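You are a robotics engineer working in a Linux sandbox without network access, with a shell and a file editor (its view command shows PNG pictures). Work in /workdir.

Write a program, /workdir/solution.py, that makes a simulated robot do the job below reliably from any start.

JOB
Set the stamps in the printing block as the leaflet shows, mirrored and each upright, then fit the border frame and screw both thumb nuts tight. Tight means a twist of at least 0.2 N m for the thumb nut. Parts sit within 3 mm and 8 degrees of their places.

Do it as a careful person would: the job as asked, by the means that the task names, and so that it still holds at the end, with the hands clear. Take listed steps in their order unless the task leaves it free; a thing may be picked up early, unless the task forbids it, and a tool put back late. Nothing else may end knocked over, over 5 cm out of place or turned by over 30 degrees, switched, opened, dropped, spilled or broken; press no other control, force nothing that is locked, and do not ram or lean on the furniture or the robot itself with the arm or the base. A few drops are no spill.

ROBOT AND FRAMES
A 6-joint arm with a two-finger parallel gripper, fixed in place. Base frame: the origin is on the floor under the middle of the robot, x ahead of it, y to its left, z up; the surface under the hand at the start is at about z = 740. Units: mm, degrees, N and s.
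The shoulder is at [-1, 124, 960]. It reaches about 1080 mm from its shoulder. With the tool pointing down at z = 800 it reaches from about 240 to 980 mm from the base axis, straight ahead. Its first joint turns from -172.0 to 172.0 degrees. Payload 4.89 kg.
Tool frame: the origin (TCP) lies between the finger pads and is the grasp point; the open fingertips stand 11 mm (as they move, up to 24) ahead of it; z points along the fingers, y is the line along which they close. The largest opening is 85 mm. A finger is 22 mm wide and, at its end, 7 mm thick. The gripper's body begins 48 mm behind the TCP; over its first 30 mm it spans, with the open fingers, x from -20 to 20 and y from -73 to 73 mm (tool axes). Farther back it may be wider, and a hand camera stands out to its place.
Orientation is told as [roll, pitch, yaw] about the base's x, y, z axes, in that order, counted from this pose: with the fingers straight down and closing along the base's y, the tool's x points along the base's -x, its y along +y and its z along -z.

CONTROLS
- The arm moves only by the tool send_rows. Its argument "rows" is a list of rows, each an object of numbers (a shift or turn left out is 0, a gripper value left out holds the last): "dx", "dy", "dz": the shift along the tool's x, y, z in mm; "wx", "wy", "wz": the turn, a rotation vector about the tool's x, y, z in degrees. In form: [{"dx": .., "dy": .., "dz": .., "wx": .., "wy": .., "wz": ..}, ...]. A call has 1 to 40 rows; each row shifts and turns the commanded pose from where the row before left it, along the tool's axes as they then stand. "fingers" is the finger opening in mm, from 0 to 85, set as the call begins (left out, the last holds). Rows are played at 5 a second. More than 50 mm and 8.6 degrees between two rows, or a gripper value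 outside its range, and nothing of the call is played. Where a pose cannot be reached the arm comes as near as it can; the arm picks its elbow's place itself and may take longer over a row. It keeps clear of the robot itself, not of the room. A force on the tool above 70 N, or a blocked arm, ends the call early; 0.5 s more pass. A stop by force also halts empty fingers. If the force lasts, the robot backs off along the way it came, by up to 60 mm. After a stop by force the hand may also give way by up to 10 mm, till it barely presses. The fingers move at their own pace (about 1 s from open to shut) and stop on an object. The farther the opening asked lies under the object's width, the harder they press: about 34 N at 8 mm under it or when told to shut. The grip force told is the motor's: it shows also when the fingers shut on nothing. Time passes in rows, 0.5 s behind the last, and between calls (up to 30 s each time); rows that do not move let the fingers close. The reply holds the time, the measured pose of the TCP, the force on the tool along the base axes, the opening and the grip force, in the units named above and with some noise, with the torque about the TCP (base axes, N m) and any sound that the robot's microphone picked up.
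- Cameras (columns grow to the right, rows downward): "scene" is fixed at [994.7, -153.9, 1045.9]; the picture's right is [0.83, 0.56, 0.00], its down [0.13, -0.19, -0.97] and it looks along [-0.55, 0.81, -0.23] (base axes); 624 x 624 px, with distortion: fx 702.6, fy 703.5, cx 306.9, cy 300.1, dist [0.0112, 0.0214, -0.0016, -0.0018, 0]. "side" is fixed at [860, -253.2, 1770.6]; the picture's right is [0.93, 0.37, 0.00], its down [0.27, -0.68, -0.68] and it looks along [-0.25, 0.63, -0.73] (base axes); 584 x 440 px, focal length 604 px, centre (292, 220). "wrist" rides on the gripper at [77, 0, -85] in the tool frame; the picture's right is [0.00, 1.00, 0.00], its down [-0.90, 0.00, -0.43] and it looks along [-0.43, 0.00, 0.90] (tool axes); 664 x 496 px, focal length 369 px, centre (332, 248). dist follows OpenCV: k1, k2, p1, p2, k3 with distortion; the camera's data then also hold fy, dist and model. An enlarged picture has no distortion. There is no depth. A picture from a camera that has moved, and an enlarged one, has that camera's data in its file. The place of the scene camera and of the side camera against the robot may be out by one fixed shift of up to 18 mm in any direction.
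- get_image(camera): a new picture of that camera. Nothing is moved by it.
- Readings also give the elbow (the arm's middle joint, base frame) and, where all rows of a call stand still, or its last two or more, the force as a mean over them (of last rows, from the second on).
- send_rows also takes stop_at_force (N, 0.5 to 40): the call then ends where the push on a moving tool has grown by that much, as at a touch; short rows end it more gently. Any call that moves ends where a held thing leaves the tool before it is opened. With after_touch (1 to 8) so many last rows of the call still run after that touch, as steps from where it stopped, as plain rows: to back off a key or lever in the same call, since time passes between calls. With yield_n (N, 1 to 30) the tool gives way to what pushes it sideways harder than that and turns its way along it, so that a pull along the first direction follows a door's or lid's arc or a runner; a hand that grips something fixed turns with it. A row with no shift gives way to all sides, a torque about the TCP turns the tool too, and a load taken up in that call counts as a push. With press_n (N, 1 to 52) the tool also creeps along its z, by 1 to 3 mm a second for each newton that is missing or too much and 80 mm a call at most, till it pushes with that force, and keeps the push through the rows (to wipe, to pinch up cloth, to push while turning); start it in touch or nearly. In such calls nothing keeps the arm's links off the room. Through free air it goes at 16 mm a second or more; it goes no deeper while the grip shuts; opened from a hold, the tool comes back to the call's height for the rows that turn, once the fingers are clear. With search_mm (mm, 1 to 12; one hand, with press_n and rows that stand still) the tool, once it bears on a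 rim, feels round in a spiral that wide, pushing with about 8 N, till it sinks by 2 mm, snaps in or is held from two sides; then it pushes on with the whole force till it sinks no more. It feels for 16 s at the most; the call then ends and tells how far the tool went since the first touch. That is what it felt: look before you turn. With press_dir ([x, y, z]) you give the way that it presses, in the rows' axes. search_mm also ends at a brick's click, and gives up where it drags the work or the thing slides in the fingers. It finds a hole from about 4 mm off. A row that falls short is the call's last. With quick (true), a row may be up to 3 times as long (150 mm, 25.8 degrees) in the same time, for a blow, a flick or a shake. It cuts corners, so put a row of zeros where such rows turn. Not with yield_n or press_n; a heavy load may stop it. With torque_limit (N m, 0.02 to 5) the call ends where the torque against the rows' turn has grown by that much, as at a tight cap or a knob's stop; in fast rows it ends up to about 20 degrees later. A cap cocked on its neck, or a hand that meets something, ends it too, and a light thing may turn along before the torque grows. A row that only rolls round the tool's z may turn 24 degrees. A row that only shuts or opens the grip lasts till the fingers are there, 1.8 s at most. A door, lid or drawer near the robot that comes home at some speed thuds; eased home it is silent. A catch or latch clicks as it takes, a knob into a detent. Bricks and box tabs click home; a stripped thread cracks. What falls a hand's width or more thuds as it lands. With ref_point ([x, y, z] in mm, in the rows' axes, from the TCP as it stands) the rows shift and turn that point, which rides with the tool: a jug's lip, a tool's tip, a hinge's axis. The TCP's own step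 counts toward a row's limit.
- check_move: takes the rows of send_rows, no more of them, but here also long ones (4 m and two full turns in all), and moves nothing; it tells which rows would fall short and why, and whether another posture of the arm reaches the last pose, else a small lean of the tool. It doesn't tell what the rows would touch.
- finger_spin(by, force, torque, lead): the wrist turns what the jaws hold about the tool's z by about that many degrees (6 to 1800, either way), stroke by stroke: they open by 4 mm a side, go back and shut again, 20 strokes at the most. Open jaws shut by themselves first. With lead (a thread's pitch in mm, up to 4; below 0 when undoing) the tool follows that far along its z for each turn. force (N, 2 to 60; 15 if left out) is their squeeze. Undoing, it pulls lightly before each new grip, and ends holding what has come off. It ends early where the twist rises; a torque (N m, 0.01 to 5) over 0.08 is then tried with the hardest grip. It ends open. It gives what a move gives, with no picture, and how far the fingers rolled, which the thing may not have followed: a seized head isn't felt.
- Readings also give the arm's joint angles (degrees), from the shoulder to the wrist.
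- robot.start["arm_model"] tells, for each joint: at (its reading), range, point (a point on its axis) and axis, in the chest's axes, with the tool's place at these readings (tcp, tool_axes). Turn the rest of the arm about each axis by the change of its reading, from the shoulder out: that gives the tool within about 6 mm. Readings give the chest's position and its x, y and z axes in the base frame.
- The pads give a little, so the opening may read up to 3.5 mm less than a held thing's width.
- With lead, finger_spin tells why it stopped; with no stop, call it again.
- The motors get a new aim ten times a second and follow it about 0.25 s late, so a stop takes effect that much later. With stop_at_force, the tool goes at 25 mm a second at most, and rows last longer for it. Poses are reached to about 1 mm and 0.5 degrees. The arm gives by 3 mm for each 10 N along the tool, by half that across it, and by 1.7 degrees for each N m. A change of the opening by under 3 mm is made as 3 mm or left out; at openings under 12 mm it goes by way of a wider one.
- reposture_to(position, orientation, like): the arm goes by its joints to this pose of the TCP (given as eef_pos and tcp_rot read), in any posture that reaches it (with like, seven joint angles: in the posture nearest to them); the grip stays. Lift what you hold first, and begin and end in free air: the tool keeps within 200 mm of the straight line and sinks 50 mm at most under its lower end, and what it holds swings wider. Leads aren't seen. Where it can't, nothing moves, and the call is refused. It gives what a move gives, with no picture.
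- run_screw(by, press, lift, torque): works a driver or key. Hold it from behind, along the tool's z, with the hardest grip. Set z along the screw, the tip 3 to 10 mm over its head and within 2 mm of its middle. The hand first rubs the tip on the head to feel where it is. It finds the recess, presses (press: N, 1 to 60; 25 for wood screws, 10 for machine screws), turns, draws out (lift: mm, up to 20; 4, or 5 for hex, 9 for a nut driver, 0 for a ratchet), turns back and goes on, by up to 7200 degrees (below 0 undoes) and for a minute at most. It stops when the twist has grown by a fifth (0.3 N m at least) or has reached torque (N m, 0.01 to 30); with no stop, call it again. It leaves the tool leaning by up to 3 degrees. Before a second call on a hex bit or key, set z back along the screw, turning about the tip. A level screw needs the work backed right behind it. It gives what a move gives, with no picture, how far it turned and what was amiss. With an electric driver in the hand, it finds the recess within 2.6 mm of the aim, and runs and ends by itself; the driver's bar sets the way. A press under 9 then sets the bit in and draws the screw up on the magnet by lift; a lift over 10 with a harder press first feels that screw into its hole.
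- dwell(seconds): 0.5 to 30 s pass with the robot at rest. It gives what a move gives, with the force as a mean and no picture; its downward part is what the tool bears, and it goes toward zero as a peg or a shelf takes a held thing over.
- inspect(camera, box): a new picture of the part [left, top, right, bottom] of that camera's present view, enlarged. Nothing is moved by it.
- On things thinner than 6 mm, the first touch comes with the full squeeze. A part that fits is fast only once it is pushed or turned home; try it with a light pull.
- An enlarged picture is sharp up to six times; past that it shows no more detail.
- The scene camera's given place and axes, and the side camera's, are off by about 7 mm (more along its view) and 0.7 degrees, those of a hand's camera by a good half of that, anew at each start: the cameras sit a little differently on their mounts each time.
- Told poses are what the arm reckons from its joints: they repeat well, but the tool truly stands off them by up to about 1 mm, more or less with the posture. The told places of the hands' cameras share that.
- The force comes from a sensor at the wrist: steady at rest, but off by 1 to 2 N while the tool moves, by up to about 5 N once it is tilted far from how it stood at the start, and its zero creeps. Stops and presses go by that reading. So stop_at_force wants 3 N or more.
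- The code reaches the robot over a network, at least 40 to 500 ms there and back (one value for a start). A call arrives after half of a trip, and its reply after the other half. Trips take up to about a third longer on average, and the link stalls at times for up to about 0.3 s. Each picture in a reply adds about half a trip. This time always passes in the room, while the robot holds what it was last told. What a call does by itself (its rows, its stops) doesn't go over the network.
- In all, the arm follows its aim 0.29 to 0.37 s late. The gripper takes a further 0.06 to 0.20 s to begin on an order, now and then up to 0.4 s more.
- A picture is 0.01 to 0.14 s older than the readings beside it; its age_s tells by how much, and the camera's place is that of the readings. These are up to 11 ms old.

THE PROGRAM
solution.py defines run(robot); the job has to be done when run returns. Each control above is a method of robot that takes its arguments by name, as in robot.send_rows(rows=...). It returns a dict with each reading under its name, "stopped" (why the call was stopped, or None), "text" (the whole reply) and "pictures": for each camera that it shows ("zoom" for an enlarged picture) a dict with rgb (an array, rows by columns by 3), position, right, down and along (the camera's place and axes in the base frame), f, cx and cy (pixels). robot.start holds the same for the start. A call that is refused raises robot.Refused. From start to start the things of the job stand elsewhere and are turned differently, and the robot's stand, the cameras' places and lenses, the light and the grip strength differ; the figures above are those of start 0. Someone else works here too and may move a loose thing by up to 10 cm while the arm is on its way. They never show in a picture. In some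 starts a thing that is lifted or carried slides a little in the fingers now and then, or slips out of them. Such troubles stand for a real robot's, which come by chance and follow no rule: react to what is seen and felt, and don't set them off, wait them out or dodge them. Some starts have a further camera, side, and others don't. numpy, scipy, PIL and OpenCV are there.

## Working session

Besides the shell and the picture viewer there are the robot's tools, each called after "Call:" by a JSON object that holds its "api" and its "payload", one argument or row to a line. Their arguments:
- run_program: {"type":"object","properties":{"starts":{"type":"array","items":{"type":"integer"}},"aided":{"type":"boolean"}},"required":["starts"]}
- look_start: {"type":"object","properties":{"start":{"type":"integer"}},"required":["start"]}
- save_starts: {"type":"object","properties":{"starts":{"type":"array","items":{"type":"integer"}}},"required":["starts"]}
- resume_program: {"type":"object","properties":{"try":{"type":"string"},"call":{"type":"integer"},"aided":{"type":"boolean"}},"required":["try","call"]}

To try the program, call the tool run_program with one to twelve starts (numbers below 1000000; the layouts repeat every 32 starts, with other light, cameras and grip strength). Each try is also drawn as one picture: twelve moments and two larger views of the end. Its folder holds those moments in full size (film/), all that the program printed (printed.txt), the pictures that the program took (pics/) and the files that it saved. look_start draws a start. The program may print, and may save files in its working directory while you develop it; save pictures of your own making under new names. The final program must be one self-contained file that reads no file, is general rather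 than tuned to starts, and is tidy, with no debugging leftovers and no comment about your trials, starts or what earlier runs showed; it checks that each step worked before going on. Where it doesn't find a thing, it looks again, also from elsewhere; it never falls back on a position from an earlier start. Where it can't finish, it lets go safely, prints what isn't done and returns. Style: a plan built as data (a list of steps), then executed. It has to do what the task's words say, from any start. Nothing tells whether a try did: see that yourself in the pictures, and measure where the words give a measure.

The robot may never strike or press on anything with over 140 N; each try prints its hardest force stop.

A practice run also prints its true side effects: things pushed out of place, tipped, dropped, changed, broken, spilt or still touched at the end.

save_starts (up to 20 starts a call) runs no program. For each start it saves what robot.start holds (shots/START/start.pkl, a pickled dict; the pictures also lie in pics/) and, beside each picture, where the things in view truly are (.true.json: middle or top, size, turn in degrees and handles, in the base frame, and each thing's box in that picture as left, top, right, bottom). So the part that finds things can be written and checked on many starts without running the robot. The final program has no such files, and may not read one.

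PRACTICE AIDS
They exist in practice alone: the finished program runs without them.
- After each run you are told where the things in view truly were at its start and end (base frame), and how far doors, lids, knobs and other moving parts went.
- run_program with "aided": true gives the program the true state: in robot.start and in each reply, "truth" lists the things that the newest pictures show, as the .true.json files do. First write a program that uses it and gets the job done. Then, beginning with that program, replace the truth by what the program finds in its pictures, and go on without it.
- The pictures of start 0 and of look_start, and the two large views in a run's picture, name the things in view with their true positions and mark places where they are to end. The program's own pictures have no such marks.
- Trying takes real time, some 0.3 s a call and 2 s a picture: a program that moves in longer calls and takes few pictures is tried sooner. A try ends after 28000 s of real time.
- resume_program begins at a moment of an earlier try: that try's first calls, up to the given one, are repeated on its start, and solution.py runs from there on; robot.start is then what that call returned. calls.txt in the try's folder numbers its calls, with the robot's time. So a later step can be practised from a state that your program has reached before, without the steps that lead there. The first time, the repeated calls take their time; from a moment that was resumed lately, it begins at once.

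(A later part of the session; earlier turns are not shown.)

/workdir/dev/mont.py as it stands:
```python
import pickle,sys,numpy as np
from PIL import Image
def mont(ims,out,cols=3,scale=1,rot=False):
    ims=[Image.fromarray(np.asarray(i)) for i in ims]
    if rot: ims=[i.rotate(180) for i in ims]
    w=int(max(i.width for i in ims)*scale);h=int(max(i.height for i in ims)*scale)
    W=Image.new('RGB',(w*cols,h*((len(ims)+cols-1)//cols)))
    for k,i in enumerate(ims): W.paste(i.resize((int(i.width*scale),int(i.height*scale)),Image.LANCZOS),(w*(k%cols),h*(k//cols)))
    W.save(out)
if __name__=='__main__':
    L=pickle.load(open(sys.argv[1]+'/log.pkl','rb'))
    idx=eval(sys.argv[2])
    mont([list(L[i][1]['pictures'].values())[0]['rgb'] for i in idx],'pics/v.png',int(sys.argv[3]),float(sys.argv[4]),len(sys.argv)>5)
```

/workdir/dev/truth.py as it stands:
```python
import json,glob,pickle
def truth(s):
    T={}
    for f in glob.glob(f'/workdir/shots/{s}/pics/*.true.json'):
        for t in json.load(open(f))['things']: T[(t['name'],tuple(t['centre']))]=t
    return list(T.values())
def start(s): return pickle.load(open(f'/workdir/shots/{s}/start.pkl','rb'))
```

```bash
cd /workdir && cat src/p3_find.py
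```

```text
# ---------------------------------------------------------------- finding things

class Grid:
    """A level raster round a centre, its rows along y and its columns along x."""

    def __init__(self, centre, half, step):
        self.step, self.corner = step, np.array(centre[:2]) - half
        self.xy = np.stack(np.meshgrid(*[c + np.arange(0, 2 * half, step) for c in self.corner]), -1)
        self.size = len(self.xy)

    def points(self, z):
        return np.dstack([self.xy, np.full(self.xy.shape[:2], z)])

    def cells(self, points):
        """Row and column of each point."""
        index = np.clip(np.rint((points[..., :2] - self.corner) / self.step).astype(int), 0, self.size - 1)
        return index[..., 1], index[..., 0]

    def hull(self, points):
        """The points' convex hull, in sixteenths of a cell."""
        return cv2.convexHull(((points[:, :2] - self.corner) / self.step * 16).astype(np.int32))

    def covered(self, points, margin=0.0):
        """The cells within a margin of the points' convex hull."""
        hull = self.hull(points)
        mask = cv2.fillConvexPoly(np.zeros((self.size, self.size), np.uint8), hull, 1, shift=4)
        if margin:
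            cv2.polylines(mask, [hull], True, 1, max(1, round(2 * margin / self.step)), shift=4)
        return mask > 0

    def seen_by(self, view, z):
        coarse = self.points(z)[::6, ::6]
        seen = view.shows(coarse.reshape(-1, 3)).reshape(coarse.shape[:2])
        seen = ndimage.binary_erosion(seen, np.ones((3, 3)), border_value=1)
        return np.roll(seen.repeat(6, 0).repeat(6, 1), (-3, -3), (0, 1))[:self.size, :self.size]

    def mosaic(self, views, z):
        """The colours of the plane at this height, each from the view that sees it most steeply."""
        points = self.points(z)
        colour, best = np.zeros(points.shape, np.float32), np.zeros(points.shape[:2])
        for view in views:
            steepness = unit(view.eye - points)[..., 2] * self.seen_by(view, z)
            better = steepness > best
            colour[better], best[better] = view.sample(points)[better], steepness[better]
        return colour, best > 0


def redness(colour):
    return colour[..., 0] - colour[..., 1]


def yellowness(colour):
    return colour[..., 1] - colour[..., 2]


def best_matches(grid, feature, outline, rim, count=1):
    """Where a figure is strongest in the feature against the rim round it: (x, y, bearing) each."""
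    patch = Grid((0, 0), grid.step * math.ceil((np.linalg.norm(outline, axis=1).max() + rim) / grid.step), grid.step)
    bearings, responses = np.arange(0, 180, 3), []
    for angle in bearings:
        corners = at_height(outline, 0) @ spin(UP * angle).T
        inside = patch.covered(corners)
        if rim < 10:
            inside = patch.covered(corners, 3) & ~ndimage.binary_erosion(inside)
        around = ndimage.binary_dilation(inside, iterations=round(rim / grid.step)) & ~inside
        kernel = (inside / inside.sum() - around / around.sum()).astype(np.float32)
        responses.append(cv2.filter2D(feature.astype(np.float32), -1, kernel, borderType=cv2.BORDER_CONSTANT))
    strength, which, found = np.max(responses, 0), np.argmax(responses, 0), []
    for _ in range(count):
        cell = np.unravel_index(strength.argmax(), strength.shape)
        found.append((*grid.xy[cell], bearings[which[cell]]))
        strength[np.linalg.norm(grid.xy - grid.xy[cell], axis=2) < 80] = -np.inf
    return found


def facing_views(views, point, count, half=0.0):
    """The views that show all within a distance of a point in most detail."""
    def detail(view):
        ray = view.eye - point
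        return view.focal * ray[2] / (ray @ ray)
    return sorted((v for v in views if v.shows(point + at_height(circle(half, corners=6), 0)).all()), key=detail, reverse=True)[:count]


def dot_contrast(pose, views):
    """How much yellower the place of the block's dot is than the opposite corner."""
    contrasts = []
    for sign in (1, -1):
        spots = placed(pose, at_height(sign * circle(DOT_RADIUS / 3, *DOT_AT), 0))
        seen = [yellowness(view.sample(spots[None])).mean() for view in facing_views(views, spots.mean(0), 3)]
        contrasts.append(np.median(seen) if seen else 0.3)
    return contrasts[0] - contrasts[1]


def find_block(views, centre, half, others=(), calibrate=False):
    """The block's pose and how well it fits."""
    z = TABLE_HEIGHT + BOARD_SIZE[2] + BLOCK_SIZE[2]
    grid = Grid(centre, half, 4.0)
    colour, seen = grid.mosaic(views, z)
    greyness = np.clip((0.35 - redness(colour) - yellowness(colour)) / 0.2, -1, 1) * seen
    lens, best = views[0].lens, (None, 0.0, views[0].lens.error)
    for x, y, angle in best_matches(grid, greyness, rectangle(BLOCK_SIZE[0] / 2, BLOCK_SIZE[1] / 2), 25, 3):
        pose, lens_error = rigid((x, y, z), spin(UP * angle)), lens.error
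        for reaches in ((14, 12, 10, 8, 6, 4, 3), (8, 6, 4, 3, 2, 2), (3, 2, 1.2, 0.8, 0.8)):
            pose, share = refine(BLOCK, pose, views, reaches, (15, 15, 6, 4, 4, 5), others, calibrate=calibrate)
            if dot_contrast(pose, views) < -0.1:
                pose = pose @ rigid(rotation=spin(UP * 180))
        if share > best[1]:
            best = pose, share, lens.error
        lens.error = lens_error
    lens.error = best[2]
    return best[:2]


def find_board(views, grid, grey, others):
    """The pose of the pale board that the work lies on, its y pointing away from the robot."""
    z = TABLE_HEIGHT + BOARD_SIZE[2]
    colour, seen = grid.mosaic(views, z)
    red, yellow = redness(colour - grey), yellowness(colour - grey)
    wood = seen & (red > 0.14) & (yellow > 0.15) & (yellow < 0.55)
    paleness = np.clip(np.mean(np.percentile(red[wood], (20, 80))) - red, -0.06, 0.06) * wood
    x, y, angle = best_matches(grid, paleness, rectangle(BOARD_SIZE[0] / 2, BOARD_SIZE[1] / 2), 40)[0]
    pose = rigid((x, y, z), spin(UP * (angle if level(angle + 90)[:2] @ (x, y) > 0 else angle + 180)))
    pose, _ = refine(BOARD, pose, views, (20, 14, 10, 6), LEVEL, others)
    return refine(BOARD, pose, views, (4, 3), LEVEL, others)


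def find_frame(views, grid, allowed, z):
    """The frame's pose and how well it fits; z is the height that it lies at."""
    colour, seen = grid.mosaic(views, z + FRAME_HEIGHT)
    red = np.where(seen & allowed, redness(colour) - yellowness(colour) / 2, 0.1)
    fits = []
    for x, y, angle in best_matches(grid, red, rectangle(WALL_X, WALL_Y), 8, 2):
        pose = rigid((x, y, z), spin(UP * angle))
        fits.append(refine(FRAME, pose, views, (8, 6, 4, 3, 2, 1.2), (9, 9, 6, 3, 3, 4)))
    return max(fits, key=lambda fit: fit[1])


def find_cloth(views, grid, grey, z):
    """The cells that the yellow cloth covers: those that no view sees bare."""
    points, yellow, bare = grid.points(z), np.zeros(grid.xy.shape[:2]), np.zeros(grid.xy.shape[:2])
    for view in views:
        seen, is_yellow = grid.seen_by(view, z), yellowness(view.sample(points) - grey) > 0.55
        is_yellow = ndimage.binary_fill_holes(is_yellow & seen)
        yellow += is_yellow
        bare += seen & ~is_yellow
    size = round(36 / grid.step)
    disc = cv2.getStructuringElement(cv2.MORPH_ELLIPSE, (size, size))
    cloth = ndimage.binary_fill_holes((yellow > 0) & (bare <= yellow / 4))
    return cv2.morphologyEx(cloth.astype(np.uint8), cv2.MORPH_OPEN, disc) > 0


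def busy_spots(views, grid, allowed, known, z):
    """Places with edges that the known things don't explain, the plainest cases first."""
    points, maps = grid.points(z), []
    for view in views:
        seen = grid.seen_by(view, z) & (unit(view.eye - points)[..., 2] > 0.6)
        colour = cv2.GaussianBlur(view.sample(points), (0, 0), 0.7)
        edges = np.linalg.norm(np.concatenate(np.gradient(colour, axis=(0, 1)), 2), axis=2)
        counted = seen & allowed
        for thing in known:
            for solid in thing.shape.solids:
                rays = placed(thing.pose, solid.corners) - view.eye
                shadow = view.eye + rays * (z - view.eye[2]) / rays[:, 2:]
                behind = grid.covered(shadow, 3)
                if thing.kind == "board":
                    behind &= ~ndimage.binary_erosion(behind, iterations=round(10 / grid.step))
                counted &= ~behind
        busy = cv2.GaussianBlur((np.clip(edges / 0.07 - 0.7, 0, 1) * counted).astype(np.float32), (0, 0), 7 / grid.step)
        maps.append(np.where(ndimage.minimum_filter(seen, round(16 / grid.step)), busy, np.inf))
    maps = np.sort(maps, 0)
    count = np.isfinite(maps).sum(0)
    busy = np.where(count > 0, np.take_along_axis(maps, (count // 3)[None], 0)[0], 0)
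    peaks = (busy == ndimage.maximum_filter(busy, round(20 / grid.step))) & (busy > 0.03)
    return points[peaks][np.argsort(-busy[peaks])]


class EdgeMap:
    """How strongly edges of each of eight directions run through the part of a view round a point."""
    GRAIN = 0.75

    def __init__(self, view, centre, half):
        self.view, self.size = view, round(2 * half / self.GRAIN)
        self.zoom = np.linalg.norm(view.eye - centre) / view.focal / self.GRAIN
        self.corner = view.project(centre) * self.zoom - self.size / 2
        smooth = cv2.GaussianBlur(view.colour, (0, 0), 0.5 / self.zoom)
        patch = cv2.warpAffine(smooth, np.c_[np.eye(2) * self.zoom, -self.corner], (self.size,) * 2,
                               borderMode=cv2.BORDER_REPLICATE)
        down, right = np.gradient(patch, axis=(0, 1))
        change = np.array([np.linalg.norm(down * math.cos(a) - right * math.sin(a), axis=2)
                           for a in np.arange(8) * np.pi / 8])
        across = np.maximum(change - np.roll(change, 4, 0), 0)
        self.strength = ndimage.gaussian_filter(across / (across + 0.03), (0, 0.8, 0.8)).astype(np.float32)

    def support(self, shape, pose, shifts):
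        """The mean edge strength along the shape's edges, for each shift of the pose."""
        points = visible_edges(shape, pose, self.view.eye)
        at = placed(pose, points["at"])
        pixels = self.view.project(at)
        runs = self.view.project(at + points["along"] @ pose[:3, :3].T) - pixels
        direction = np.rint(np.arctan2(runs[:, 1], runs[:, 0]) * 8 / np.pi).astype(int) % 8
        moves = self.view.project(pose[:3, 3] + shifts) - self.view.project(pose[:3, 3])
        cells = ((pixels * self.zoom - self.corner + 0.5).astype(np.float32)
                 + (moves * self.zoom).astype(np.float32)[:, None]).astype(np.int32).clip(0, self.size - 1)
        return self.strength[direction, cells[..., 1], cells[..., 0]].mean(1)


def attitudes(kind, askew):
    """Groups of turns in which a loose part may rest: flat on a face, or leaning in any way."""
    def turns(tilts, bearings, rolls=(0,)):
        return [Rotation.from_euler("ZYZ", angles, degrees=True).as_matrix()
                for angles in itertools.product(bearings, tilts, rolls)]
    if kind == "nut" and askew:
        return [turns([tilt], range(0, 360, 20)) for tilt in (18, 36, 54, 72, 108, 126, 144, 162)]
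    if kind == "nut":
        return [turns([0], [0]), turns([180], [0]), turns([90], range(0, 360, 12))]
    if askew:
        return [turns([tilt], range(0, 360, step), range(0, 90, 15))
                for tilt, step in ((16, 45), (34, 30), (54, 20), (72, 18), (90, 18))]
    return [turns([0], range(0, 90, 6)), turns([90], range(0, 180, 6))]


def search_part(kind, views, centre, reach, floors, others, askew):
    """Fits of a stamp's body or a nut near the centre, one for each way of resting on the floors."""
    shape = NUT if kind == "nut" else STAMPS[None]
    maps = [EdgeMap(view, centre, reach + 35) for view in views]
    steps = centred(reach, 2.0 if askew else 1.5)
    heights = np.arange(min(floors), max(floors) + 5, 3) if askew else floors
    fits = []
    for group, levels in itertools.product(attitudes(kind, askew), [heights] if askew else [[z] for z in heights]):
        shifts, guesses = np.array(list(itertools.product(steps, steps, np.subtract(levels, levels[0])))), []
        for rotation in group:
            pose = rigid((*centre[:2], levels[0] - (shape.corners @ rotation[2]).min()), rotation)
            support = sum(edge_map.support(shape, pose, shifts) for edge_map in maps)
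            guesses.append((support.max(), shifted(pose, shifts[support.argmax()])))
        pose = max(guesses, key=lambda guess: guess[0])[1]
        fits.append(refine(shape, pose, views, (2.5, 2, 1.5, 1), ASKEW if askew else RESTING, others))
    fits.sort(key=lambda fit: -fit[1])
    return [Thing(kind, shape, pose) for pose, share in fits[:3] if share > max(0.3, fits[0][1] - 0.25)]


def settle_fit(part, views, others):
    """Reads a stamp's letter, lets the part lean if that fits far better, and returns how well it fits."""
    def fitted(reaches, freedom):
        trial = replace(part, pose=refine(part.shape, part.pose, views, reaches, freedom, others)[0])
        if part.kind == "stamp":
            read_stamp(trial, views, others)
        trial.pose, share = refine(trial.shape, trial.pose, views, (1.5, 1, 1), freedom, others)
        return trial, share + 0.1 * bool(trial.letter)

    part_flat, share = fitted((1.5,), RESTING)
    part.letter, part.shape, part.pose = part_flat.letter, part_flat.shape, part_flat.pose
    leaning, leaning_share = fitted((3, 2.5, 2, 1.5), ASKEW)
    if leaning_share > share + 0.08:
        part.letter, part.shape, part.pose, share = leaning.letter, leaning.shape, leaning.pose, leaning_share - 0.08
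    shown = [view.shows(placed(part.pose, visible_edges(part.shape, part.pose, view.eye)["at"]), others).mean()
             for view in views]
    return share * min(1.0, np.mean(shown) / 0.6)


def has_its_colour(part, views, grey):
    """Whether a nut looks like brass, or a stamp like wood."""
    inside = placed(part.pose, [np.vstack([0.4 * part.shape.corners, 0.8 * part.shape.corners])])
    colour = np.concatenate([view.sample(inside)[0] for view in views]) - grey
    yellow, warm = np.median(yellowness(colour)), np.percentile(redness(colour) + yellowness(colour), 60)
    part.dbg = round(float(yellow), 2), round(float(warm), 2)  #DEV
    return yellow > 0.45 if part.kind == "nut" else bool(part.letter) or (yellow < 0.6 and warm > 0.3)


FACE = Grid((0, 0), 10.0, 0.25)


@functools.cache
def glyph_picture(letter, quarters):
    """A letter turned by so many quarter turns, as it shows on the raster FACE."""
    rings = [np.rint((ring @ spin(UP * 90 * quarters)[:2, :2].T - FACE.corner) / FACE.step * 16).astype(np.int32)
             for ring in glyph_outlines(letter)]
    picture = cv2.fillPoly(np.zeros((FACE.size,) * 2, np.float32), rings, 1.0, shift=4)
    return cv2.GaussianBlur(picture, (0, 0), 1.2)[7:-6, 7:-6]


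def read_stamp(stamp, views, others):
    """Finds the stamp's letter and turns its frame to match. A blank end tells where the letter isn't."""
    readings = []
    for end in (stamp.pose, stamp.pose @ rigid(rotation=spin(EX * 180))):
        face, scores, weights = placed(end, FACE.points(STAMP_TOP - 0.6)), [], []
        for view in views:
            facing = unit(view.eye - face[40, 40]) @ end[:3, 2]
            if facing > 0.3 and view.shows(face[20:61:20, 20:61:20].reshape(-1, 3), others).all():
                red = redness(view.sample(face))
                inked = np.clip((np.percentile(red[12:-12, 12:-12], 90) - np.percentile(red, 15)) / 0.15 - 1, 0, 1)
                scores.append([[inked * cv2.matchTemplate(red, glyph_picture(letter, quarters), cv2.TM_CCOEFF_NORMED).max()
                                for quarters in range(4)] for letter in GLYPHS])
                weights.append(facing ** 2)
        readings.append((end, np.average(scores, 0, weights) if scores else np.full((1, 1), 0.35)))
    end, scores = max(readings, key=lambda reading: reading[1].max())
    index, quarters = np.unravel_index(scores.argmax(), scores.shape)
    stamp.letter = list(GLYPHS)[index] if scores.max() > 0.7 else None
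    stamp.shape, stamp.pose = STAMPS[stamp.letter], end @ rigid(rotation=spin(UP * 90 * quarters))
```

```bash
cd /workdir && cat src/p4_arm.py
```

```text
# ---------------------------------------------------------------- the room and the arm

class Trouble(Exception):
    """A step went otherwise than planned; it may be tried again."""


def surface_points(shape, step):
    """Points spread over the faces of a shape."""
    points = []
    for solid in shape.solids:
        low, high = solid.corners.min(0), solid.corners.max(0)
        axes = [np.linspace(a, b, 2 + int((b - a) / step)) for a, b in zip(low, high)]
        lattice = np.stack(np.meshgrid(*axes), -1).reshape(-1, 3)
        depth = (solid.offsets - lattice @ solid.normals.T).min(1)
        points.append(lattice[(depth > -1) & (depth < step / 2)])
    return np.vstack(points)


@functools.cache
def finger_points(opening):
    return surface_points(hand_shape(opening), 4.5)


BODY_POINTS = surface_points(HAND_BODY, 10)
BALL = unit([p for p in itertools.product((-1, 0, 1), (-1, 0, 1), (-1, 0)) if any(p)])


class Linkage:
    """The arm's geometry, for the posture that it starts in."""

    def __init__(self, start):
        model, chest = start["arm_model"], np.array(start["chest position"])
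        joints, axes = np.array(model["point"]) + chest, np.array(model["axis"])
        tcp, ahead, across = np.array(model["tcp"]) + chest, np.array(model["tool_axes"][2]), unit(axes[1])
        self.base, self.hand = joints[0], (tcp - joints[5]) @ ahead
        wrist = tcp - self.hand * ahead
        self.offset, self.link = (wrist - self.base) @ across, (joints[4] - wrist) @ axes[5]
        self.stretch = sum(np.linalg.norm(np.cross(joints[b] - joints[a], across)) for a, b in ((1, 3), (3, 4)))

    def radius(self, point):
        return math.hypot(*(point - self.base)[:2])

    def wrist(self, at, ahead):
        """The wrist's centre, the normal of the arm's plane and the axis of the fifth joint."""
        centre = at - self.hand * ahead
        aside = math.degrees(math.asin(min(1, self.offset / self.radius(centre))))
        across = level(bearing(centre - self.base) - aside + 90)
        return centre, across, unit(np.cross(across, ahead))

    def roll(self, pose):
        """The angle of the last joint."""
        fifth = self.wrist(pose[:3, 3], pose[:3, 2])[2]
        return math.degrees(math.atan2(-fifth @ pose[:3, 1], fifth @ pose[:3, 0]))

    def pose(self, at, ahead, roll):
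        x = spin(ahead * roll) @ self.wrist(at, ahead)[2]
        return rigid(at, np.array([x, np.cross(ahead, x), ahead]).T)

    def reaches(self, pose, spare=0.0):
        centre, across, fifth = self.wrist(pose[:3, 3], pose[:3, 2])
        span = np.linalg.norm(centre + self.link * fifth - self.offset * across - self.base)
        return (span < self.stretch - 4 - spare and abs(self.roll(pose)) < 171 - spare / 2
                and min(self.radius(centre), self.radius(pose[:3, 3])) > 280 + spare
                and abs(across @ pose[:3, 2]) < 0.85)

    def points(self, pose):
        """Points on the undersides of the wrist's housings."""
        centre, across, fifth = self.wrist(pose[:3, 3], pose[:3, 2])
        fourth = centre + self.link * fifth
        middles = [centre, centre - 20 * fifth, fourth, fourth - self.offset * across / 2, fourth - self.offset * across]
        return (np.array(middles)[:, None] + 55 * BALL).reshape(-1, 3)


class Room:
    """What stands round the work, as a map of heights that the hand has to stay above."""
    FREE_BEYOND_BOARD, LEAFLET_HALF, LEAFLET_SLOPE, CLOTH_HEIGHT = 180, 235, 1.9, 115

    def __init__(self, board):
        self.board, self.grid = board, Grid(board[:3, 3], 680, 1.0)
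        self.table = board[2, 3] - BOARD_SIZE[2]
        x, y = self.on_board(self.grid.points(0))
        behind = (y - BOARD_SIZE[1] / 2 - 4) * (abs(x) < self.LEAFLET_HALF)
        self.fixed = (self.floor(self.grid.points(0)) + np.clip(behind * self.LEAFLET_SLOPE, 0, 280)).astype(np.float32)
        self.fixed[np.maximum(abs(x) - BOARD_SIZE[0] / 2, y - BOARD_SIZE[1] / 2) > self.FREE_BEYOND_BOARD] = 3000
        self.cloth = np.zeros(self.fixed.shape, bool)
        self.furnish([])

    def on_board(self, points):
        local = placed(inverse(self.board), points)
        return local[..., 0], local[..., 1]

    def beyond_board(self, points):
        x, y = self.on_board(points)
        return np.maximum(abs(x) - BOARD_SIZE[0] / 2, abs(y) - BOARD_SIZE[1] / 2)

    def floor(self, points):
        return self.table + BOARD_SIZE[2] * (self.beyond_board(points) < 0)

    def is_open(self, points, margin):
        """Which points lie on the board or within a margin round it, and not under the leaflet."""
        x, y = self.on_board(points)
        return (self.beyond_board(points) < margin) & ((abs(x) > self.LEAFLET_HALF - 20) | (y < BOARD_SIZE[1] / 2 + 5))

    def furnish(self, things):
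        """Draws the cloth and these things into the map."""
        inward = cv2.distanceTransform(self.cloth.astype(np.uint8), cv2.DIST_L2, 5)
        heights = np.maximum(self.fixed, np.float32(self.table) + np.minimum(1.3 * inward, self.CLOTH_HEIGHT))
        drawn = np.zeros_like(heights)
        tops = []
        for thing in things:
            for solid in thing.shape.solids:
                corners = placed(thing.pose, solid.corners)
                tops += [(corners[:, 2].max() + 1.5, corners)] if thing.kind != "block" or len(corners) > 8 else []
            if thing.kind == "block":
                for x in np.arange(-6.5, 7) * BLOCK_SIZE[0] / 14:
                    strip = placed(thing.pose, at_height(rectangle(BLOCK_SIZE[0] / 28, BLOCK_SIZE[1] / 2, x), 0))
                    tops.append((strip[:, 2].max(), strip))
        for top, corners in sorted(tops, key=lambda item: item[0]):
            cv2.fillConvexPoly(drawn, self.grid.hull(corners), float(top), shift=4)
        heights = np.maximum(heights, drawn)
        self.heights = {margin: cv2.dilate(heights, cv2.getStructuringElement(cv2.MORPH_ELLIPSE, (2 * margin + 1,) * 2))
                        for margin in (0, 2, 4, 10)}

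    def depth(self, points, margin):
        """How far the deepest point lies under the map, when all in it is widened by a margin."""
        return float((self.heights[margin][self.grid.cells(points)] - points[:, 2]).max())


class Arm:
    """Moves the hand and takes pictures with it."""

    def __init__(self, robot):
        self.robot, self.reading, self.linkage = robot, robot.start, Linkage(robot.start)
        self.aim, self.room = self.pose, None
        picture = robot.start["pictures"]["wrist"]
        self.lens, self.focal, self.picture_size = Lens(), picture["f"], np.array(picture["rgb"].shape[1::-1])
        self.load = np.zeros((0, 3))  # points of what is held, in the tool frame

    @property
    def pose(self):
        turn = Rotation.from_euler("xyz", self.reading["tcp_rot"], degrees=True).as_matrix()
        return rigid(self.reading["eef_pos"], turn @ POINTING_DOWN)

    @property
    def opening(self):
        return self.reading["width"]

    def follow(self, poses, **options):
        """Sends the hand through these poses, a row each. Tells whether it got to the end."""
        for first in range(0, len(poses), 40):
            rows = []
            for pose in poses[first:first + 40]:
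                step = inverse(self.aim) @ pose
                rows.append(dict(zip(("dx", "dy", "dz", "wx", "wy", "wz"), map(float, [*step[:3, 3], *spin_of(step[:3, :3])]))))
                self.aim = pose
            self.reading = self.robot.send_rows(rows=rows, **options)
            distance, angle = apart(self.pose, self.aim)
            if self.reading["stopped"] or distance > 6 or angle > 3:
                self.aim = self.pose
                return False
        return True

    def line(self, start, end, step):
        """Poses along a straight line, with the last joint kept within its range."""
        rolls = [self.linkage.roll(pose) for pose in (start, end)]
        distance, tilt = apart(start, end)[0], angle_between(start[:3, 2], end[:3, 2])
        sweep = wrap(bearing(end[:3, 3] - self.linkage.base) - bearing(start[:3, 3] - self.linkage.base))
        count = max(1, math.ceil(distance / step), math.ceil(math.hypot(rolls[1] - rolls[0] - sweep, tilt) / 7))
        while True:
            poses = [self.linkage.pose(start[:3, 3] * (1 - t) + end[:3, 3] * t, unit(start[:3, 2] * (1 - t) + end[:3, 2] * t),
                                       rolls[0] * (1 - t) + rolls[1] * t) for t in np.linspace(0, 1, count + 1)]
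            if all(apart(a, b)[1] < 8.4 for a, b in zip(poses, poses[1:])):
                return poses[1:]
            count += 1 + count // 8

    def shortfall(self, pose, opening):
        """How far the hand must rise from this pose to be well clear of everything."""
        if self.room is None:
            return 0.0
        hand = placed(pose, np.vstack([finger_points(round(opening)), BODY_POINTS, self.load]))
        return self.room.depth(np.vstack([hand, self.linkage.points(pose)]), 10) + 15

    def route(self, goal, opening):
        """Rows to the goal: up, across above everything and down; by way of open space if need be."""
        ways = [[self.aim, goal]]
        if self.room:
            hub = self.linkage.base + 560 * level(bearing(self.room.board[:3, 3] - self.linkage.base))
            ways.append([self.aim, *[self.linkage.pose(hub, end[:3, 2], self.linkage.roll(end)) for end in ways[0]], goal])
        for way in ways:
            height = min(self.aim[2, 3], goal[2, 3])
            for _ in range(4):
                stops = [shifted(pose, UP * (height - pose[2, 3] if 0 < k < len(way) - 1 else max(0, height - pose[2, 3])))
                         for k, pose in enumerate(way)]
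                across = [stops[0]] + [pose for a, b in zip(stops, stops[1:]) for pose in self.line(a, b, 45)]
                lacking = [(self.shortfall(pose, opening), pose[2, 3]) for pose in across]
                needed = max([z + lack for lack, z in lacking if lack > 0], default=None)
                if needed is None and all(map(self.linkage.reaches, across[1:])):
                    rise, sink = [self.line(a, b, 30) + [b] if apart(a, b)[0] > 0.1 else []
                                  for a, b in ((self.aim, stops[0]), (stops[-1], goal))]
                    return rise + across[1:] + [stops[-1]] + sink
                if needed is None or needed > self.room.table + 380:
                    break
                height = needed + 3
        raise Trouble("there is no clear way for the hand")

    def travel(self, goal, fingers=None):
        options = {} if fingers is None else {"fingers": float(fingers)}
        if not self.follow(self.route(goal, max(self.opening, fingers or 0)) + [goal], **options):
            raise Trouble(f"the hand stopped on its way ({self.reading['stopped']})")

    def settle(self, goal):
        """A short move that ends within half a millimetre of the goal, as a rule."""
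        self.follow(self.line(self.aim, goal, 10) + [goal])
        for _ in range(3):
            distance, angle = apart(self.pose, goal)
            if distance < 0.55 and angle < 0.5:
                break
            error = goal[:3, 3] - self.pose[:3, 3], spin_of(goal[:3, :3] @ self.pose[:3, :3].T) * (angle >= 0.5)
            self.follow([twisted(self.aim, 0.8 * np.concatenate(error))] * 2)
        self.aim = goal

    def feel(self, by, force=4.0):
        """Moves slowly by this shift. Tells whether the hand touched something on the way."""
        return not self.follow(self.line(self.aim, shifted(self.aim, by), 1.5), stop_at_force=force)

    def grip(self, opening):
        self.follow([self.aim] * 3, fingers=float(opening))

    def view(self, box=None):
        """A picture, enlarged to a box if one is given."""
        if box is None:
            picture = self.robot.get_image(camera="wrist")["pictures"]["wrist"]
        else:
            picture = self.robot.inspect(camera="wrist", box=[float(side) for side in box])["pictures"]["zoom"]
        return View(picture, self.lens, self.opening)

    def pixel(self, pose, point):
        """Where a point shows with the hand at a pose, and the pixels there to a millimetre."""
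        local = placed(inverse(pose @ CAMERA_MOUNT @ self.lens.error), point)
        scale = self.focal / max(local[2], 1e-3)
        return local[:2] * scale + self.picture_size / 2, scale

    def close_up(self, point, half):
        """An enlarged picture of all within a distance of the point."""
        centre, scale = self.pixel(self.pose, point)
        extent = self.picture_size / 2 / np.clip(self.picture_size[1] / 2 / (half * scale), 1, 6)
        centre = np.clip(centre, extent, self.picture_size - extent)
        return self.view([*(centre - extent), *(centre + extent)])

    def face(self, point, offset, heading=None):
        """Brings the camera to the point plus the offset, or as near as it gets, with the point in view.

        Without a heading the hand turns as little as it can.
        """
        inward = unit((self.linkage.base - point) * [1, 1, 0])
        leans = [np.eye(3)] + [spin(level(way) * tilt) for tilt in (18, 36) for way in range(0, 360, 45)]
        turns = [self.aim[:3, :3]] + [lean @ spin(UP * yaw) @ POINTING_DOWN for lean in leans for yaw in range(0, 360, 15)]
        wanted = self.aim[:3, :3] if heading is None else spin(UP * heading) @ POINTING_DOWN
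        for retreat in (0, 40, 80, 130, 200):
            eye, choices = point + offset + retreat * (inward + UP / 3), []
            for turn in turns:
                pose = rigid(eye - turn @ CAMERA_MOUNT[:3, 3], turn)
                miss = abs(self.pixel(pose, point)[0] / self.picture_size - (0.5, 0.33)) / (0.36, 0.2)
                if miss.max() < 1:
                    effort = abs(self.linkage.roll(pose) - self.linkage.roll(self.aim)) * (heading is None)
                    choices.append((effort + 2 * angle_between(turn[:, 2], -UP) + apart(pose, rigid(rotation=wanted))[1], pose))
            for _, pose in sorted(choices, key=lambda choice: choice[0]):
                if self.linkage.reaches(pose, 10) and self.shortfall(pose, self.opening) <= 0:
                    return self.travel(pose)
        raise Trouble("the camera can't get a view there")
```

```bash
cd /workdir && cat src/p5_bench.py; cat dev/x_collect.py 2>/dev/null || cat src/x_collect.py; cat dev/build.py; cat dev/dv.py
```

```text
# ---------------------------------------------------------------- what is known about the work

class Bench:
    """Looks at the work and keeps track of where everything is."""

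    def __init__(self, arm):
        self.arm, self.room, self.grey = arm, None, None
        self.block = self.frame = None
        self.parts = []  # stamps and nuts
        self.log = []  #DEV

    @property
    def things(self):
        return [thing for thing in (self.block, self.frame, *self.parts) if thing]

    def others(self, thing):
        return [other for other in self.things if other is not thing]

    def sweep(self, rings, bearings):
        """Pictures from high up, all round the robot's front."""
        views = []
        for k, (radius, lean) in enumerate(rings):
            for way in bearings[::1 - 2 * (k % 2)]:
                at = self.arm.linkage.base * [1, 1, 0] + radius * level(way) + UP * (TABLE_HEIGHT + 300)
                goal = rigid(at, spin(UP * way) @ spin(EY * -lean) @ POINTING_DOWN)
                while abs(turn := wrap(way - bearing(self.arm.aim[:3, 3] - self.arm.linkage.base))) > 40:
                    base = rigid(self.arm.linkage.base)
                    self.arm.travel(base @ rigid(rotation=spin(UP * math.copysign(30, turn))) @ inverse(base) @ self.arm.aim)
                self.arm.travel(goal, fingers=85)
                views.append(self.arm.view())
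        return views

    def get_bearings(self):
        """Finds the block and the board under it."""
        views = []
        for rings, bearings in ((((430, 0), (480, 25)), (85, 60, 35, 10)), (((420, 10),), (-70, -40, -10, 20, 50, 80, 110))):
            views += self.sweep(rings, bearings)
            pose, share = find_block(views, (350, 250), 800)
            if share > 0.25:
                self.block = Thing("block", BLOCK, pose)
                self.grey = np.median([view.sample(placed(pose, at_height(rectangle(95, 45), 0))[None])[0]
                                       for view in facing_views(views, self.block.at, 2)], (0, 1))
                board, share = find_board(views, Grid(self.block.at, 700, 4.0), self.grey, self.things)
                if share > 0.2:
                    self.arm.room = self.room = Room(board)
                    self.room.cloth = self.cloth_in(views)
                    self.room.furnish(self.things)
                    self.overview = views
                    return
        raise Trouble("the block and the board aren't to be seen")

    def cloth_in(self, views):
        grid = Grid(self.room.board[:3, 3], 680, 2.0)
        return find_cloth(views, grid, self.grey, self.room.table + 2).repeat(2, 0).repeat(2, 1)

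    def calibrate(self):
        """Finds how the camera sits on the hand, from views of the block from many sides."""
        out, views = bearing(self.block.at - self.arm.linkage.base), []
        for turn, side, aside, height in ((0, 180, 100, 310), (0, 180, 190, 190), (60, 240, 80, 215), (115, 280, 150, 200),
                                          (-60, 120, 80, 215), (-115, 80, 150, 200)):
            self.arm.face(self.block.at, aside * level(out + side) + UP * height, out + turn)
            views += [self.arm.view(), self.arm.close_up(self.block.at, 75)]
        pose, share = find_block(views, self.block.at, 260, calibrate=True)
        if share < 0.6:
            raise Trouble("the block doesn't fit its pictures")
        self.block.pose = pose
        board, _ = find_board(self.overview + views[::2], Grid(self.block.at, 700, 4.0), self.grey, self.things)
        self.arm.room = self.room = Room(board)
        self.room.cloth = self.cloth_in(self.overview)
        self.room.furnish(self.things)

    def scan(self, attempt):
        """Detailed pictures of the whole board and the table round it, from other places at each attempt."""
        views, board, (width, height) = [], self.room.board, self.arm.picture_size
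        across, along = ((0, 0), (45, 60), (-45, -60))[attempt % 3]
        for k, x in enumerate(np.linspace(340, -340, 5) + along):
            for y in np.array((-170, -20, 130))[::1 - 2 * (k % 2)] + across:
                try:
                    self.arm.face(placed(board, (x, y, 0)), board[:3, :3] @ (0, -80, 320), bearing(board[:, 1]))
                except Trouble:
                    continue
                views += [self.arm.view((left, 0, left + width * 2 / 3, height * 2 / 3)) for left in (0, width / 3)]
        return views


    def loose(self, kind):
        return [part for part in self.parts if part.kind == kind and not part.fitted]

    def missing(self):
        """The kinds of parts of which some aren't accounted for."""
        counts = {"stamp": len("".join(LEAFLET)), "nut": 2}
        return [kind for kind in counts if sum(part.kind == kind for part in self.parts) < counts[kind]]

    def floors(self, point):
        """The heights that a part near this point may rest at."""
        around = point + at_height(circle(20, corners=8), 0)
        heights = set(self.room.floor(around).round(1))
        local = placed(inverse(self.block.pose), around)
        on_block = (abs(local[:, :2]) < np.array(BLOCK_SIZE[:2]) / 2).all(1)
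        if on_block.any():
            top = placed(self.block.pose, local.mean(0) * [1, 1, 0])[2]
            heights = {top, top - POCKET_DEPTH} if on_block.all() else heights | {top}
        return sorted(heights)

    def identify(self, kinds, views, point, reach, askew, others):
        """The stamp or nut that lies near the point, if there is one."""
        best, best_share = None, 0.58
        for kind in kinds:
            for part in search_part(kind, views, point, reach, self.floors(point), others, askew):
                share = settle_fit(part, views, others)
                clear = all(np.linalg.norm(part.at - other.at) > 16 for other in others if other.kind in ("stamp", "nut"))
                ok = has_its_colour(part, views, self.grey); self.log.append((part.kind, part.letter, round(share, 2), part.at.round(1), round(angle_between(part.axis, UP)), askew, part.dbg, ok, clear))  #DEV
                if share > best_share and clear and has_its_colour(part, views, self.grey):
                    best, best_share = part, share
        if best: best.share = best_share  #DEV
        return best

    def pick_out_parts(self, views):
        """Goes through the places that look busy, ever more thoroughly, till all parts are found."""
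        board = Thing("board", BOARD, self.room.board)
        grid = Grid(board.at, 540, 1.0)
        within = self.room.is_open(grid.points(0), 170)
        cloth = self.room.cloth[self.room.grid.cells(grid.points(0))]
        bare = within & ~ndimage.binary_dilation(cloth, iterations=4)
        rim = within & ~ndimage.binary_erosion(cloth, iterations=25)
        for allowed, whole, count, askew in ((bare, True, 26, False), (bare, True, 12, False), (bare, True, 4, True),
                                             (rim, False, 50, False), (rim, True, 8, True)):
            known = self.things + [board] if whole else self.parts + [board]
            for spot in busy_spots(views, grid, allowed, known, self.room.table + 17)[:count] if self.missing() else ():
                near = facing_views(views, spot, 5, 16)
                if self.missing() and len(near) > 1 and all(np.linalg.norm((part.at - spot)[:2]) > 17 for part in self.parts):
                    part = self.identify(self.missing(), near, spot, 18, askew, self.things)
                    self.parts += [part] if part else []


import json,pickle,time
def run(robot):
    tags=[]; tag=['coarse']; v0=Arm.view
    def view(self,box=None): tags.append(tag[0]); json.dump(tags,open('tags.json','w')); return v0(self,box)
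    Arm.view=view
    arm=Arm(robot); b=Bench(arm); t0=time.process_time()
    b.get_bearings(); tag[0]='cal'; b.calibrate(); tag[0]='fine'; V=b.scan(0); room=b.room
    room.cloth=b.cloth_in(b.overview+V)
    G=Grid(room.board[:3,3],480,2.); fp,q=find_frame(V,G,room.is_open(G.points(0),110),room.board[2,3]); b.frame=Thing('frame',FRAME,fp)
    G=Grid(room.board[:3,3],480,1.); ok=room.is_open(G.points(0),110)&~ndimage.binary_dilation(room.cloth,iterations=4)[room.grid.cells(G.points(0))]
    for p in busy_spots(V,G,ok,b.things+[Thing('board',BOARD,room.board)],room.table+17)[:32]:
        W=facing_views(V,p,5,16)
        if len(W)<2 or len(b.parts)==16 or any(np.linalg.norm((t.at-p)[:2])<20 for t in b.parts): continue
        f={k:search_part(k,W,p,18,[room.table,room.table+8],b.things,False) for k in('stamp','nut')}
        k=max(f,key=lambda k:f[k][1]+.1*(k=='nut'))
        if f[k][1]+.1*(k=='nut')>.52 and all(np.linalg.norm(t.at-f[k][0][:3,3])>15 for t in b.parts): b.parts.append(Thing(k,NUT if k=='nut' else STAMPS[None],f[k][0]))
    room.furnish(b.things)
    print('parts',len(b.parts),'t',arm.reading['time_s'],'cpu',round(time.process_time()-t0),'table',room.table.round(1))
    pickle.dump(dict(lens=arm.lens.error,grey=b.grey,board=room.board,block=b.block.pose,frame=fp,parts=[(t.kind,t.pose) for t in b.parts]),open('state.pkl','wb'))
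    for i in np.argsort([bearing(t.at) for t in b.parts])[::-1]:
        t=b.parts[i]; out=bearing(t.at); tag[0]=f'part{i}'
        for side,aside in ((180,20),(250,100),(110,100)):
            try: arm.face(t.at,aside*level(out+side)+UP*165); arm.close_up(t.at,22)
            except Trouble as e: print(i,e)
    tag[0]='frame'
    for side,aside in ((180,40),(250,120),(110,120)):
        arm.face(b.frame.at,aside*level(45+side)+UP*200); arm.close_up(b.frame.at,100)
import sys; sys.path.insert(0,'/workdir/dev')
from dv import source
s=source()
for f in sys.argv[1:]: s+='\n'+open(f'/workdir/dev/{f}').read()
open('/workdir/solution.py','w').write(s.rstrip()+'\n')
import sys,glob,json,pickle,time,os
sys.path.insert(0,'/workdir/dev')
from PIL import Image
from mont import mont
from truth import truth,start
def source(upto=9):
    s=''.join(open(f).read() for f in sorted(glob.glob('/workdir/src/p*.py')) if int(os.path.basename(f)[1])<=upto)
    g=open('/workdir/src/glyphs.txt').read().strip() if os.path.exists('/workdir/src/glyphs.txt') else 'GLYPHS = {}'
    return s.replace('#GLYPHS#',g)
open('/tmp/_sol.py','w').write(source())
exec(compile(source(),'/tmp/_sol.py','exec'))
np.set_printoptions(precision=2,suppress=True,linewidth=170)
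SURV=[1,3,4,7,9,10,13,14,19,24,29,31]
def rawpic(f):
    p=json.load(open(f[:-3]+'json'));p={k:np.array(v) if isinstance(v,list) else v for k,v in p.items()};p['rgb']=np.array(Image.open(f).convert('RGB'));return p
def loadpics(run):
    d=f'/workdir/runs/{run}';tags=json.load(open(d+'/tags.json'))
    fs=[f for f in sorted(glob.glob(d+'/pics/*.png')) if not f.split('/')[-1].startswith('000_')]
    return [(t,rawpic(f)) for t,f in zip(tags,fs)]
def loadlog(run): return [(t,list(r['pictures'].values())[0],r['arm']) for t,r in pickle.load(open(f'/workdir/runs/{run}/log.pkl','rb'))]
def newlens(c=np.zeros(6)):
    l=Lens(); l.error=twisted(np.eye(4),np.array(c,float)); return l
def tw(T): return np.r_[T[:3,3],spin_of(T[:3,:3])]
def rgb_of(c): return np.clip(np.exp(c)-16,0,255).astype(np.uint8)
def overlay(view,items,centre=None,half=None,out=400,hand=False,others=()):
    I=rgb_of(view.colour); M=np.array([[1.,0,0],[0,1,0]]); size=tuple(view.size)
    if centre is not None:
        c=view.project(centre); k=out/2/(half*view.focal/np.linalg.norm(view.eye-centre)); M=np.array([[-k,0,out/2+k*c[0]],[0,-k,out/2+k*c[1]]]); size=(out,out)
    I=cv2.warpAffine(I,M,size,flags=cv2.INTER_CUBIC)
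    f=lambda X:view.project(X)@M[:,:2].T+M[:,2]
    for shape,pose in items:
        e=visible_edges(shape,pose,view.eye); X=placed(pose,e['at'])
        if len(X):
          for q in f(X[view.shows(X,others)]): cv2.circle(I,(int(q[0]*16),int(q[1]*16)),16,(0,255,255),-1,cv2.LINE_AA,4)
    if hand:
        for s in view.hand.solids:
            C=placed(view.tool,s.corners)
            if placed(inverse(view.pose),C)[:,2].min()>5: cv2.polylines(I,[cv2.convexHull(f(C).astype(np.int32))],True,(255,0,255),1)
    return I
```

View /workdir/start0/pics/000_side.png

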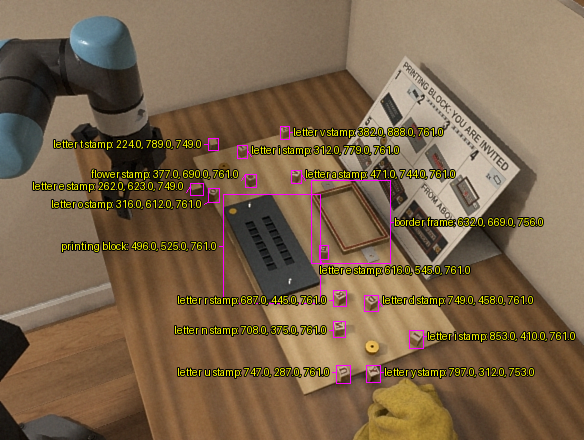

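```bash
cd /workdir && cat dev/d13.py dev/t11.py dev/truth.py dev/mont.py; ls runs/013_start4 runs/013_start4/film | head -40; cat runs/009_start0/calls.txt | head -60
```

```text
from dv import *
def load13(s):
    k=pickle.load(open(f'/workdir/runs/013_start{s}/state.pkl','rb')); lens=Lens(); lens.error=k['lens']; P=loadpics(f'013_start{s}')
    k['W']=lambda g:[View(p,lens,85) for t,p in P if t==g]
    return k
from d13 import *
import io,contextlib
R=pickle.load(open('room.pkl','rb'))
for a in sys.argv[1:]:
    s=int(a.strip('n')); b=Bench(None); t0=time.time()
    if a[-1]=='n': k=load13(s); F=k['W']('fine'); C=k['W']('coarse'); block=k['block']
    else:
        k=R[s]; lens=newlens(k['lens']); P=loadpics(f'011_start{s}'); F=[View(p,lens,85) for t,p in P if t=='fine']; C=[View(p,lens,85) for t,p in P if t=='coarse']
    bd=k['board'].copy(); bd[2,3]=748; b.room=Room(bd); b.grey=k['grey']; b.block=Thing('block',BLOCK,k['block']); b.frame=Thing('frame',FRAME,refine(FRAME,k['frame'],F,(2,1))[0]); b.room.cloth=b.cloth_in(C+F)
    b.pick_out_parts(F); open(f'/tmp/id{a}.txt','w').write('\n'.join(map(str,b.log)))
    T=[t for t in truth(s) if 'stamp' in t['name']]; Cn=np.array([t['centre'] for t in T]); bad=[]
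    for p in b.loose('stamp'):
        d=np.linalg.norm(Cn-p.at,axis=1); t=T[d.argmin()]; L='*' if 'flower' in t['name'] else t['name'][7].upper(); m={'*':90,'O':180,'I':180}.get(L,360)
        e=(bearing(p.pose[:,0])-t['yaw']+m/2)%m-m/2
        if d.min()>3 or L!=p.letter or (t['tilt']==0 and abs(e)>4) or abs(angle_between(p.axis,UP)-t['tilt'])>5: bad.append((L,p.letter,round(d.min(),1).item(),t['tilt'],round(angle_between(p.axis,UP)),round(e)))
    fa=[l for l in b.log if min(np.linalg.norm(l[3]-p.at) for p in b.parts)>16]; fa.sort(key=lambda l:-l[2])
    print(a,len(b.loose('stamp')),[(round(angle_between(p.axis,UP)),round(p.share,2),p.dbg[0]) for p in b.loose('nut')],np.sort([p.share for p in b.loose('stamp')])[:2],[p.dbg for p in b.loose('stamp') if not p.letter],'FA',[(l[0][0],float(l[2]),l[7]) for l in fa[:2]],round(time.time()-t0),[x for x in bad if x[1] or x[3]!=90 or x[2]>3],flush=True)
import json,glob,pickle
def truth(s):
    T={}
    for f in glob.glob(f'/workdir/shots/{s}/pics/*.true.json'):
        for t in json.load(open(f))['things']: T[(t['name'],tuple(t['centre']))]=t
    return list(T.values())
def start(s): return pickle.load(open(f'/workdir/shots/{s}/start.pkl','rb'))
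import pickle,sys,numpy as np
from PIL import Image
def mont(ims,out,cols=3,scale=1,rot=False):
    ims=[Image.fromarray(np.asarray(i)) for i in ims]
    if rot: ims=[i.rotate(180) for i in ims]
    w=int(max(i.width for i in ims)*scale);h=int(max(i.height for i in ims)*scale)
    W=Image.new('RGB',(w*cols,h*((len(ims)+cols-1)//cols)))
    for k,i in enumerate(ims): W.paste(i.resize((int(i.width*scale),int(i.height*scale)),Image.LANCZOS),(w*(k%cols),h*(k//cols)))
    W.save(out)
if __name__=='__main__':
    L=pickle.load(open(sys.argv[1]+'/log.pkl','rb'))
    idx=eval(sys.argv[2])
    mont([list(L[i][1]['pictures'].values())[0]['rgb'] for i in idx],'pics/v.png',int(sys.argv[3]),float(sys.argv[4]),len(sys.argv)>5)
runs/013_start4:
calls.txt
film
film.png
pics
printed.txt
solution.py
state.pkl
tags.json

runs/013_start4/film:
00_0s.png
01_17s.png
02_33s.png
03_57s.png
04_81s.png
05_94s.png
06_115s.png
07_156s.png
08_186s.png
09_224s.png
10_253s.png
11_293s.png
1 2.5 s send_rows
2 2.7 s get_image
3 3.0 s inspect
4 5.5 s send_rows
5 5.7 s get_image
6 6.0 s inspect
7 8.3 s send_rows
8 8.7 s get_image
9 8.9 s inspect
10 12.9 s send_rows
11 13.1 s get_image
12 13.3 s inspect
13 19.6 s send_rows
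14 19.8 s get_image
15 20.1 s inspect
16 22.2 s send_rows
17 22.4 s get_image
18 22.7 s inspect
19 26.9 s send_rows
20 27.0 s get_image
21 27.3 s inspect
22 30.9 s send_rows
23 31.1 s get_image
24 31.4 s inspect
25 36.8 s send_rows
26 37.0 s get_image
27 37.3 s inspect
28 41.4 s send_rows
29 41.6 s get_image
30 41.9 s inspect
31 45.2 s send_rows
32 45.4 s get_image
33 45.7 s inspect
34 48.6 s send_rows
35 50.4 s send_rows
36 51.8 s send_rows
37 52.0 s get_image
38 52.3 s inspect
39 55.0 s send_rows
40 55.2 s get_image
41 55.5 s inspect
42 59.5 s send_rows
43 61.3 s send_rows
44 62.9 s send_rows
45 64.5 s send_rows
46 66.2 s send_rows
47 67.8 s send_rows
48 69.3 s send_rows
49 69.5 s get_image
50 69.8 s inspect
51 71.3 s send_rows
52 72.8 s send_rows
53 73.0 s get_image
54 73.3 s inspect
55 75.6 s send_rows
56 79.1 s send_rows
57 80.7 s send_rows
58 82.1 s send_rows
59 85.8 s send_rows
60 87.4 s send_rows
```

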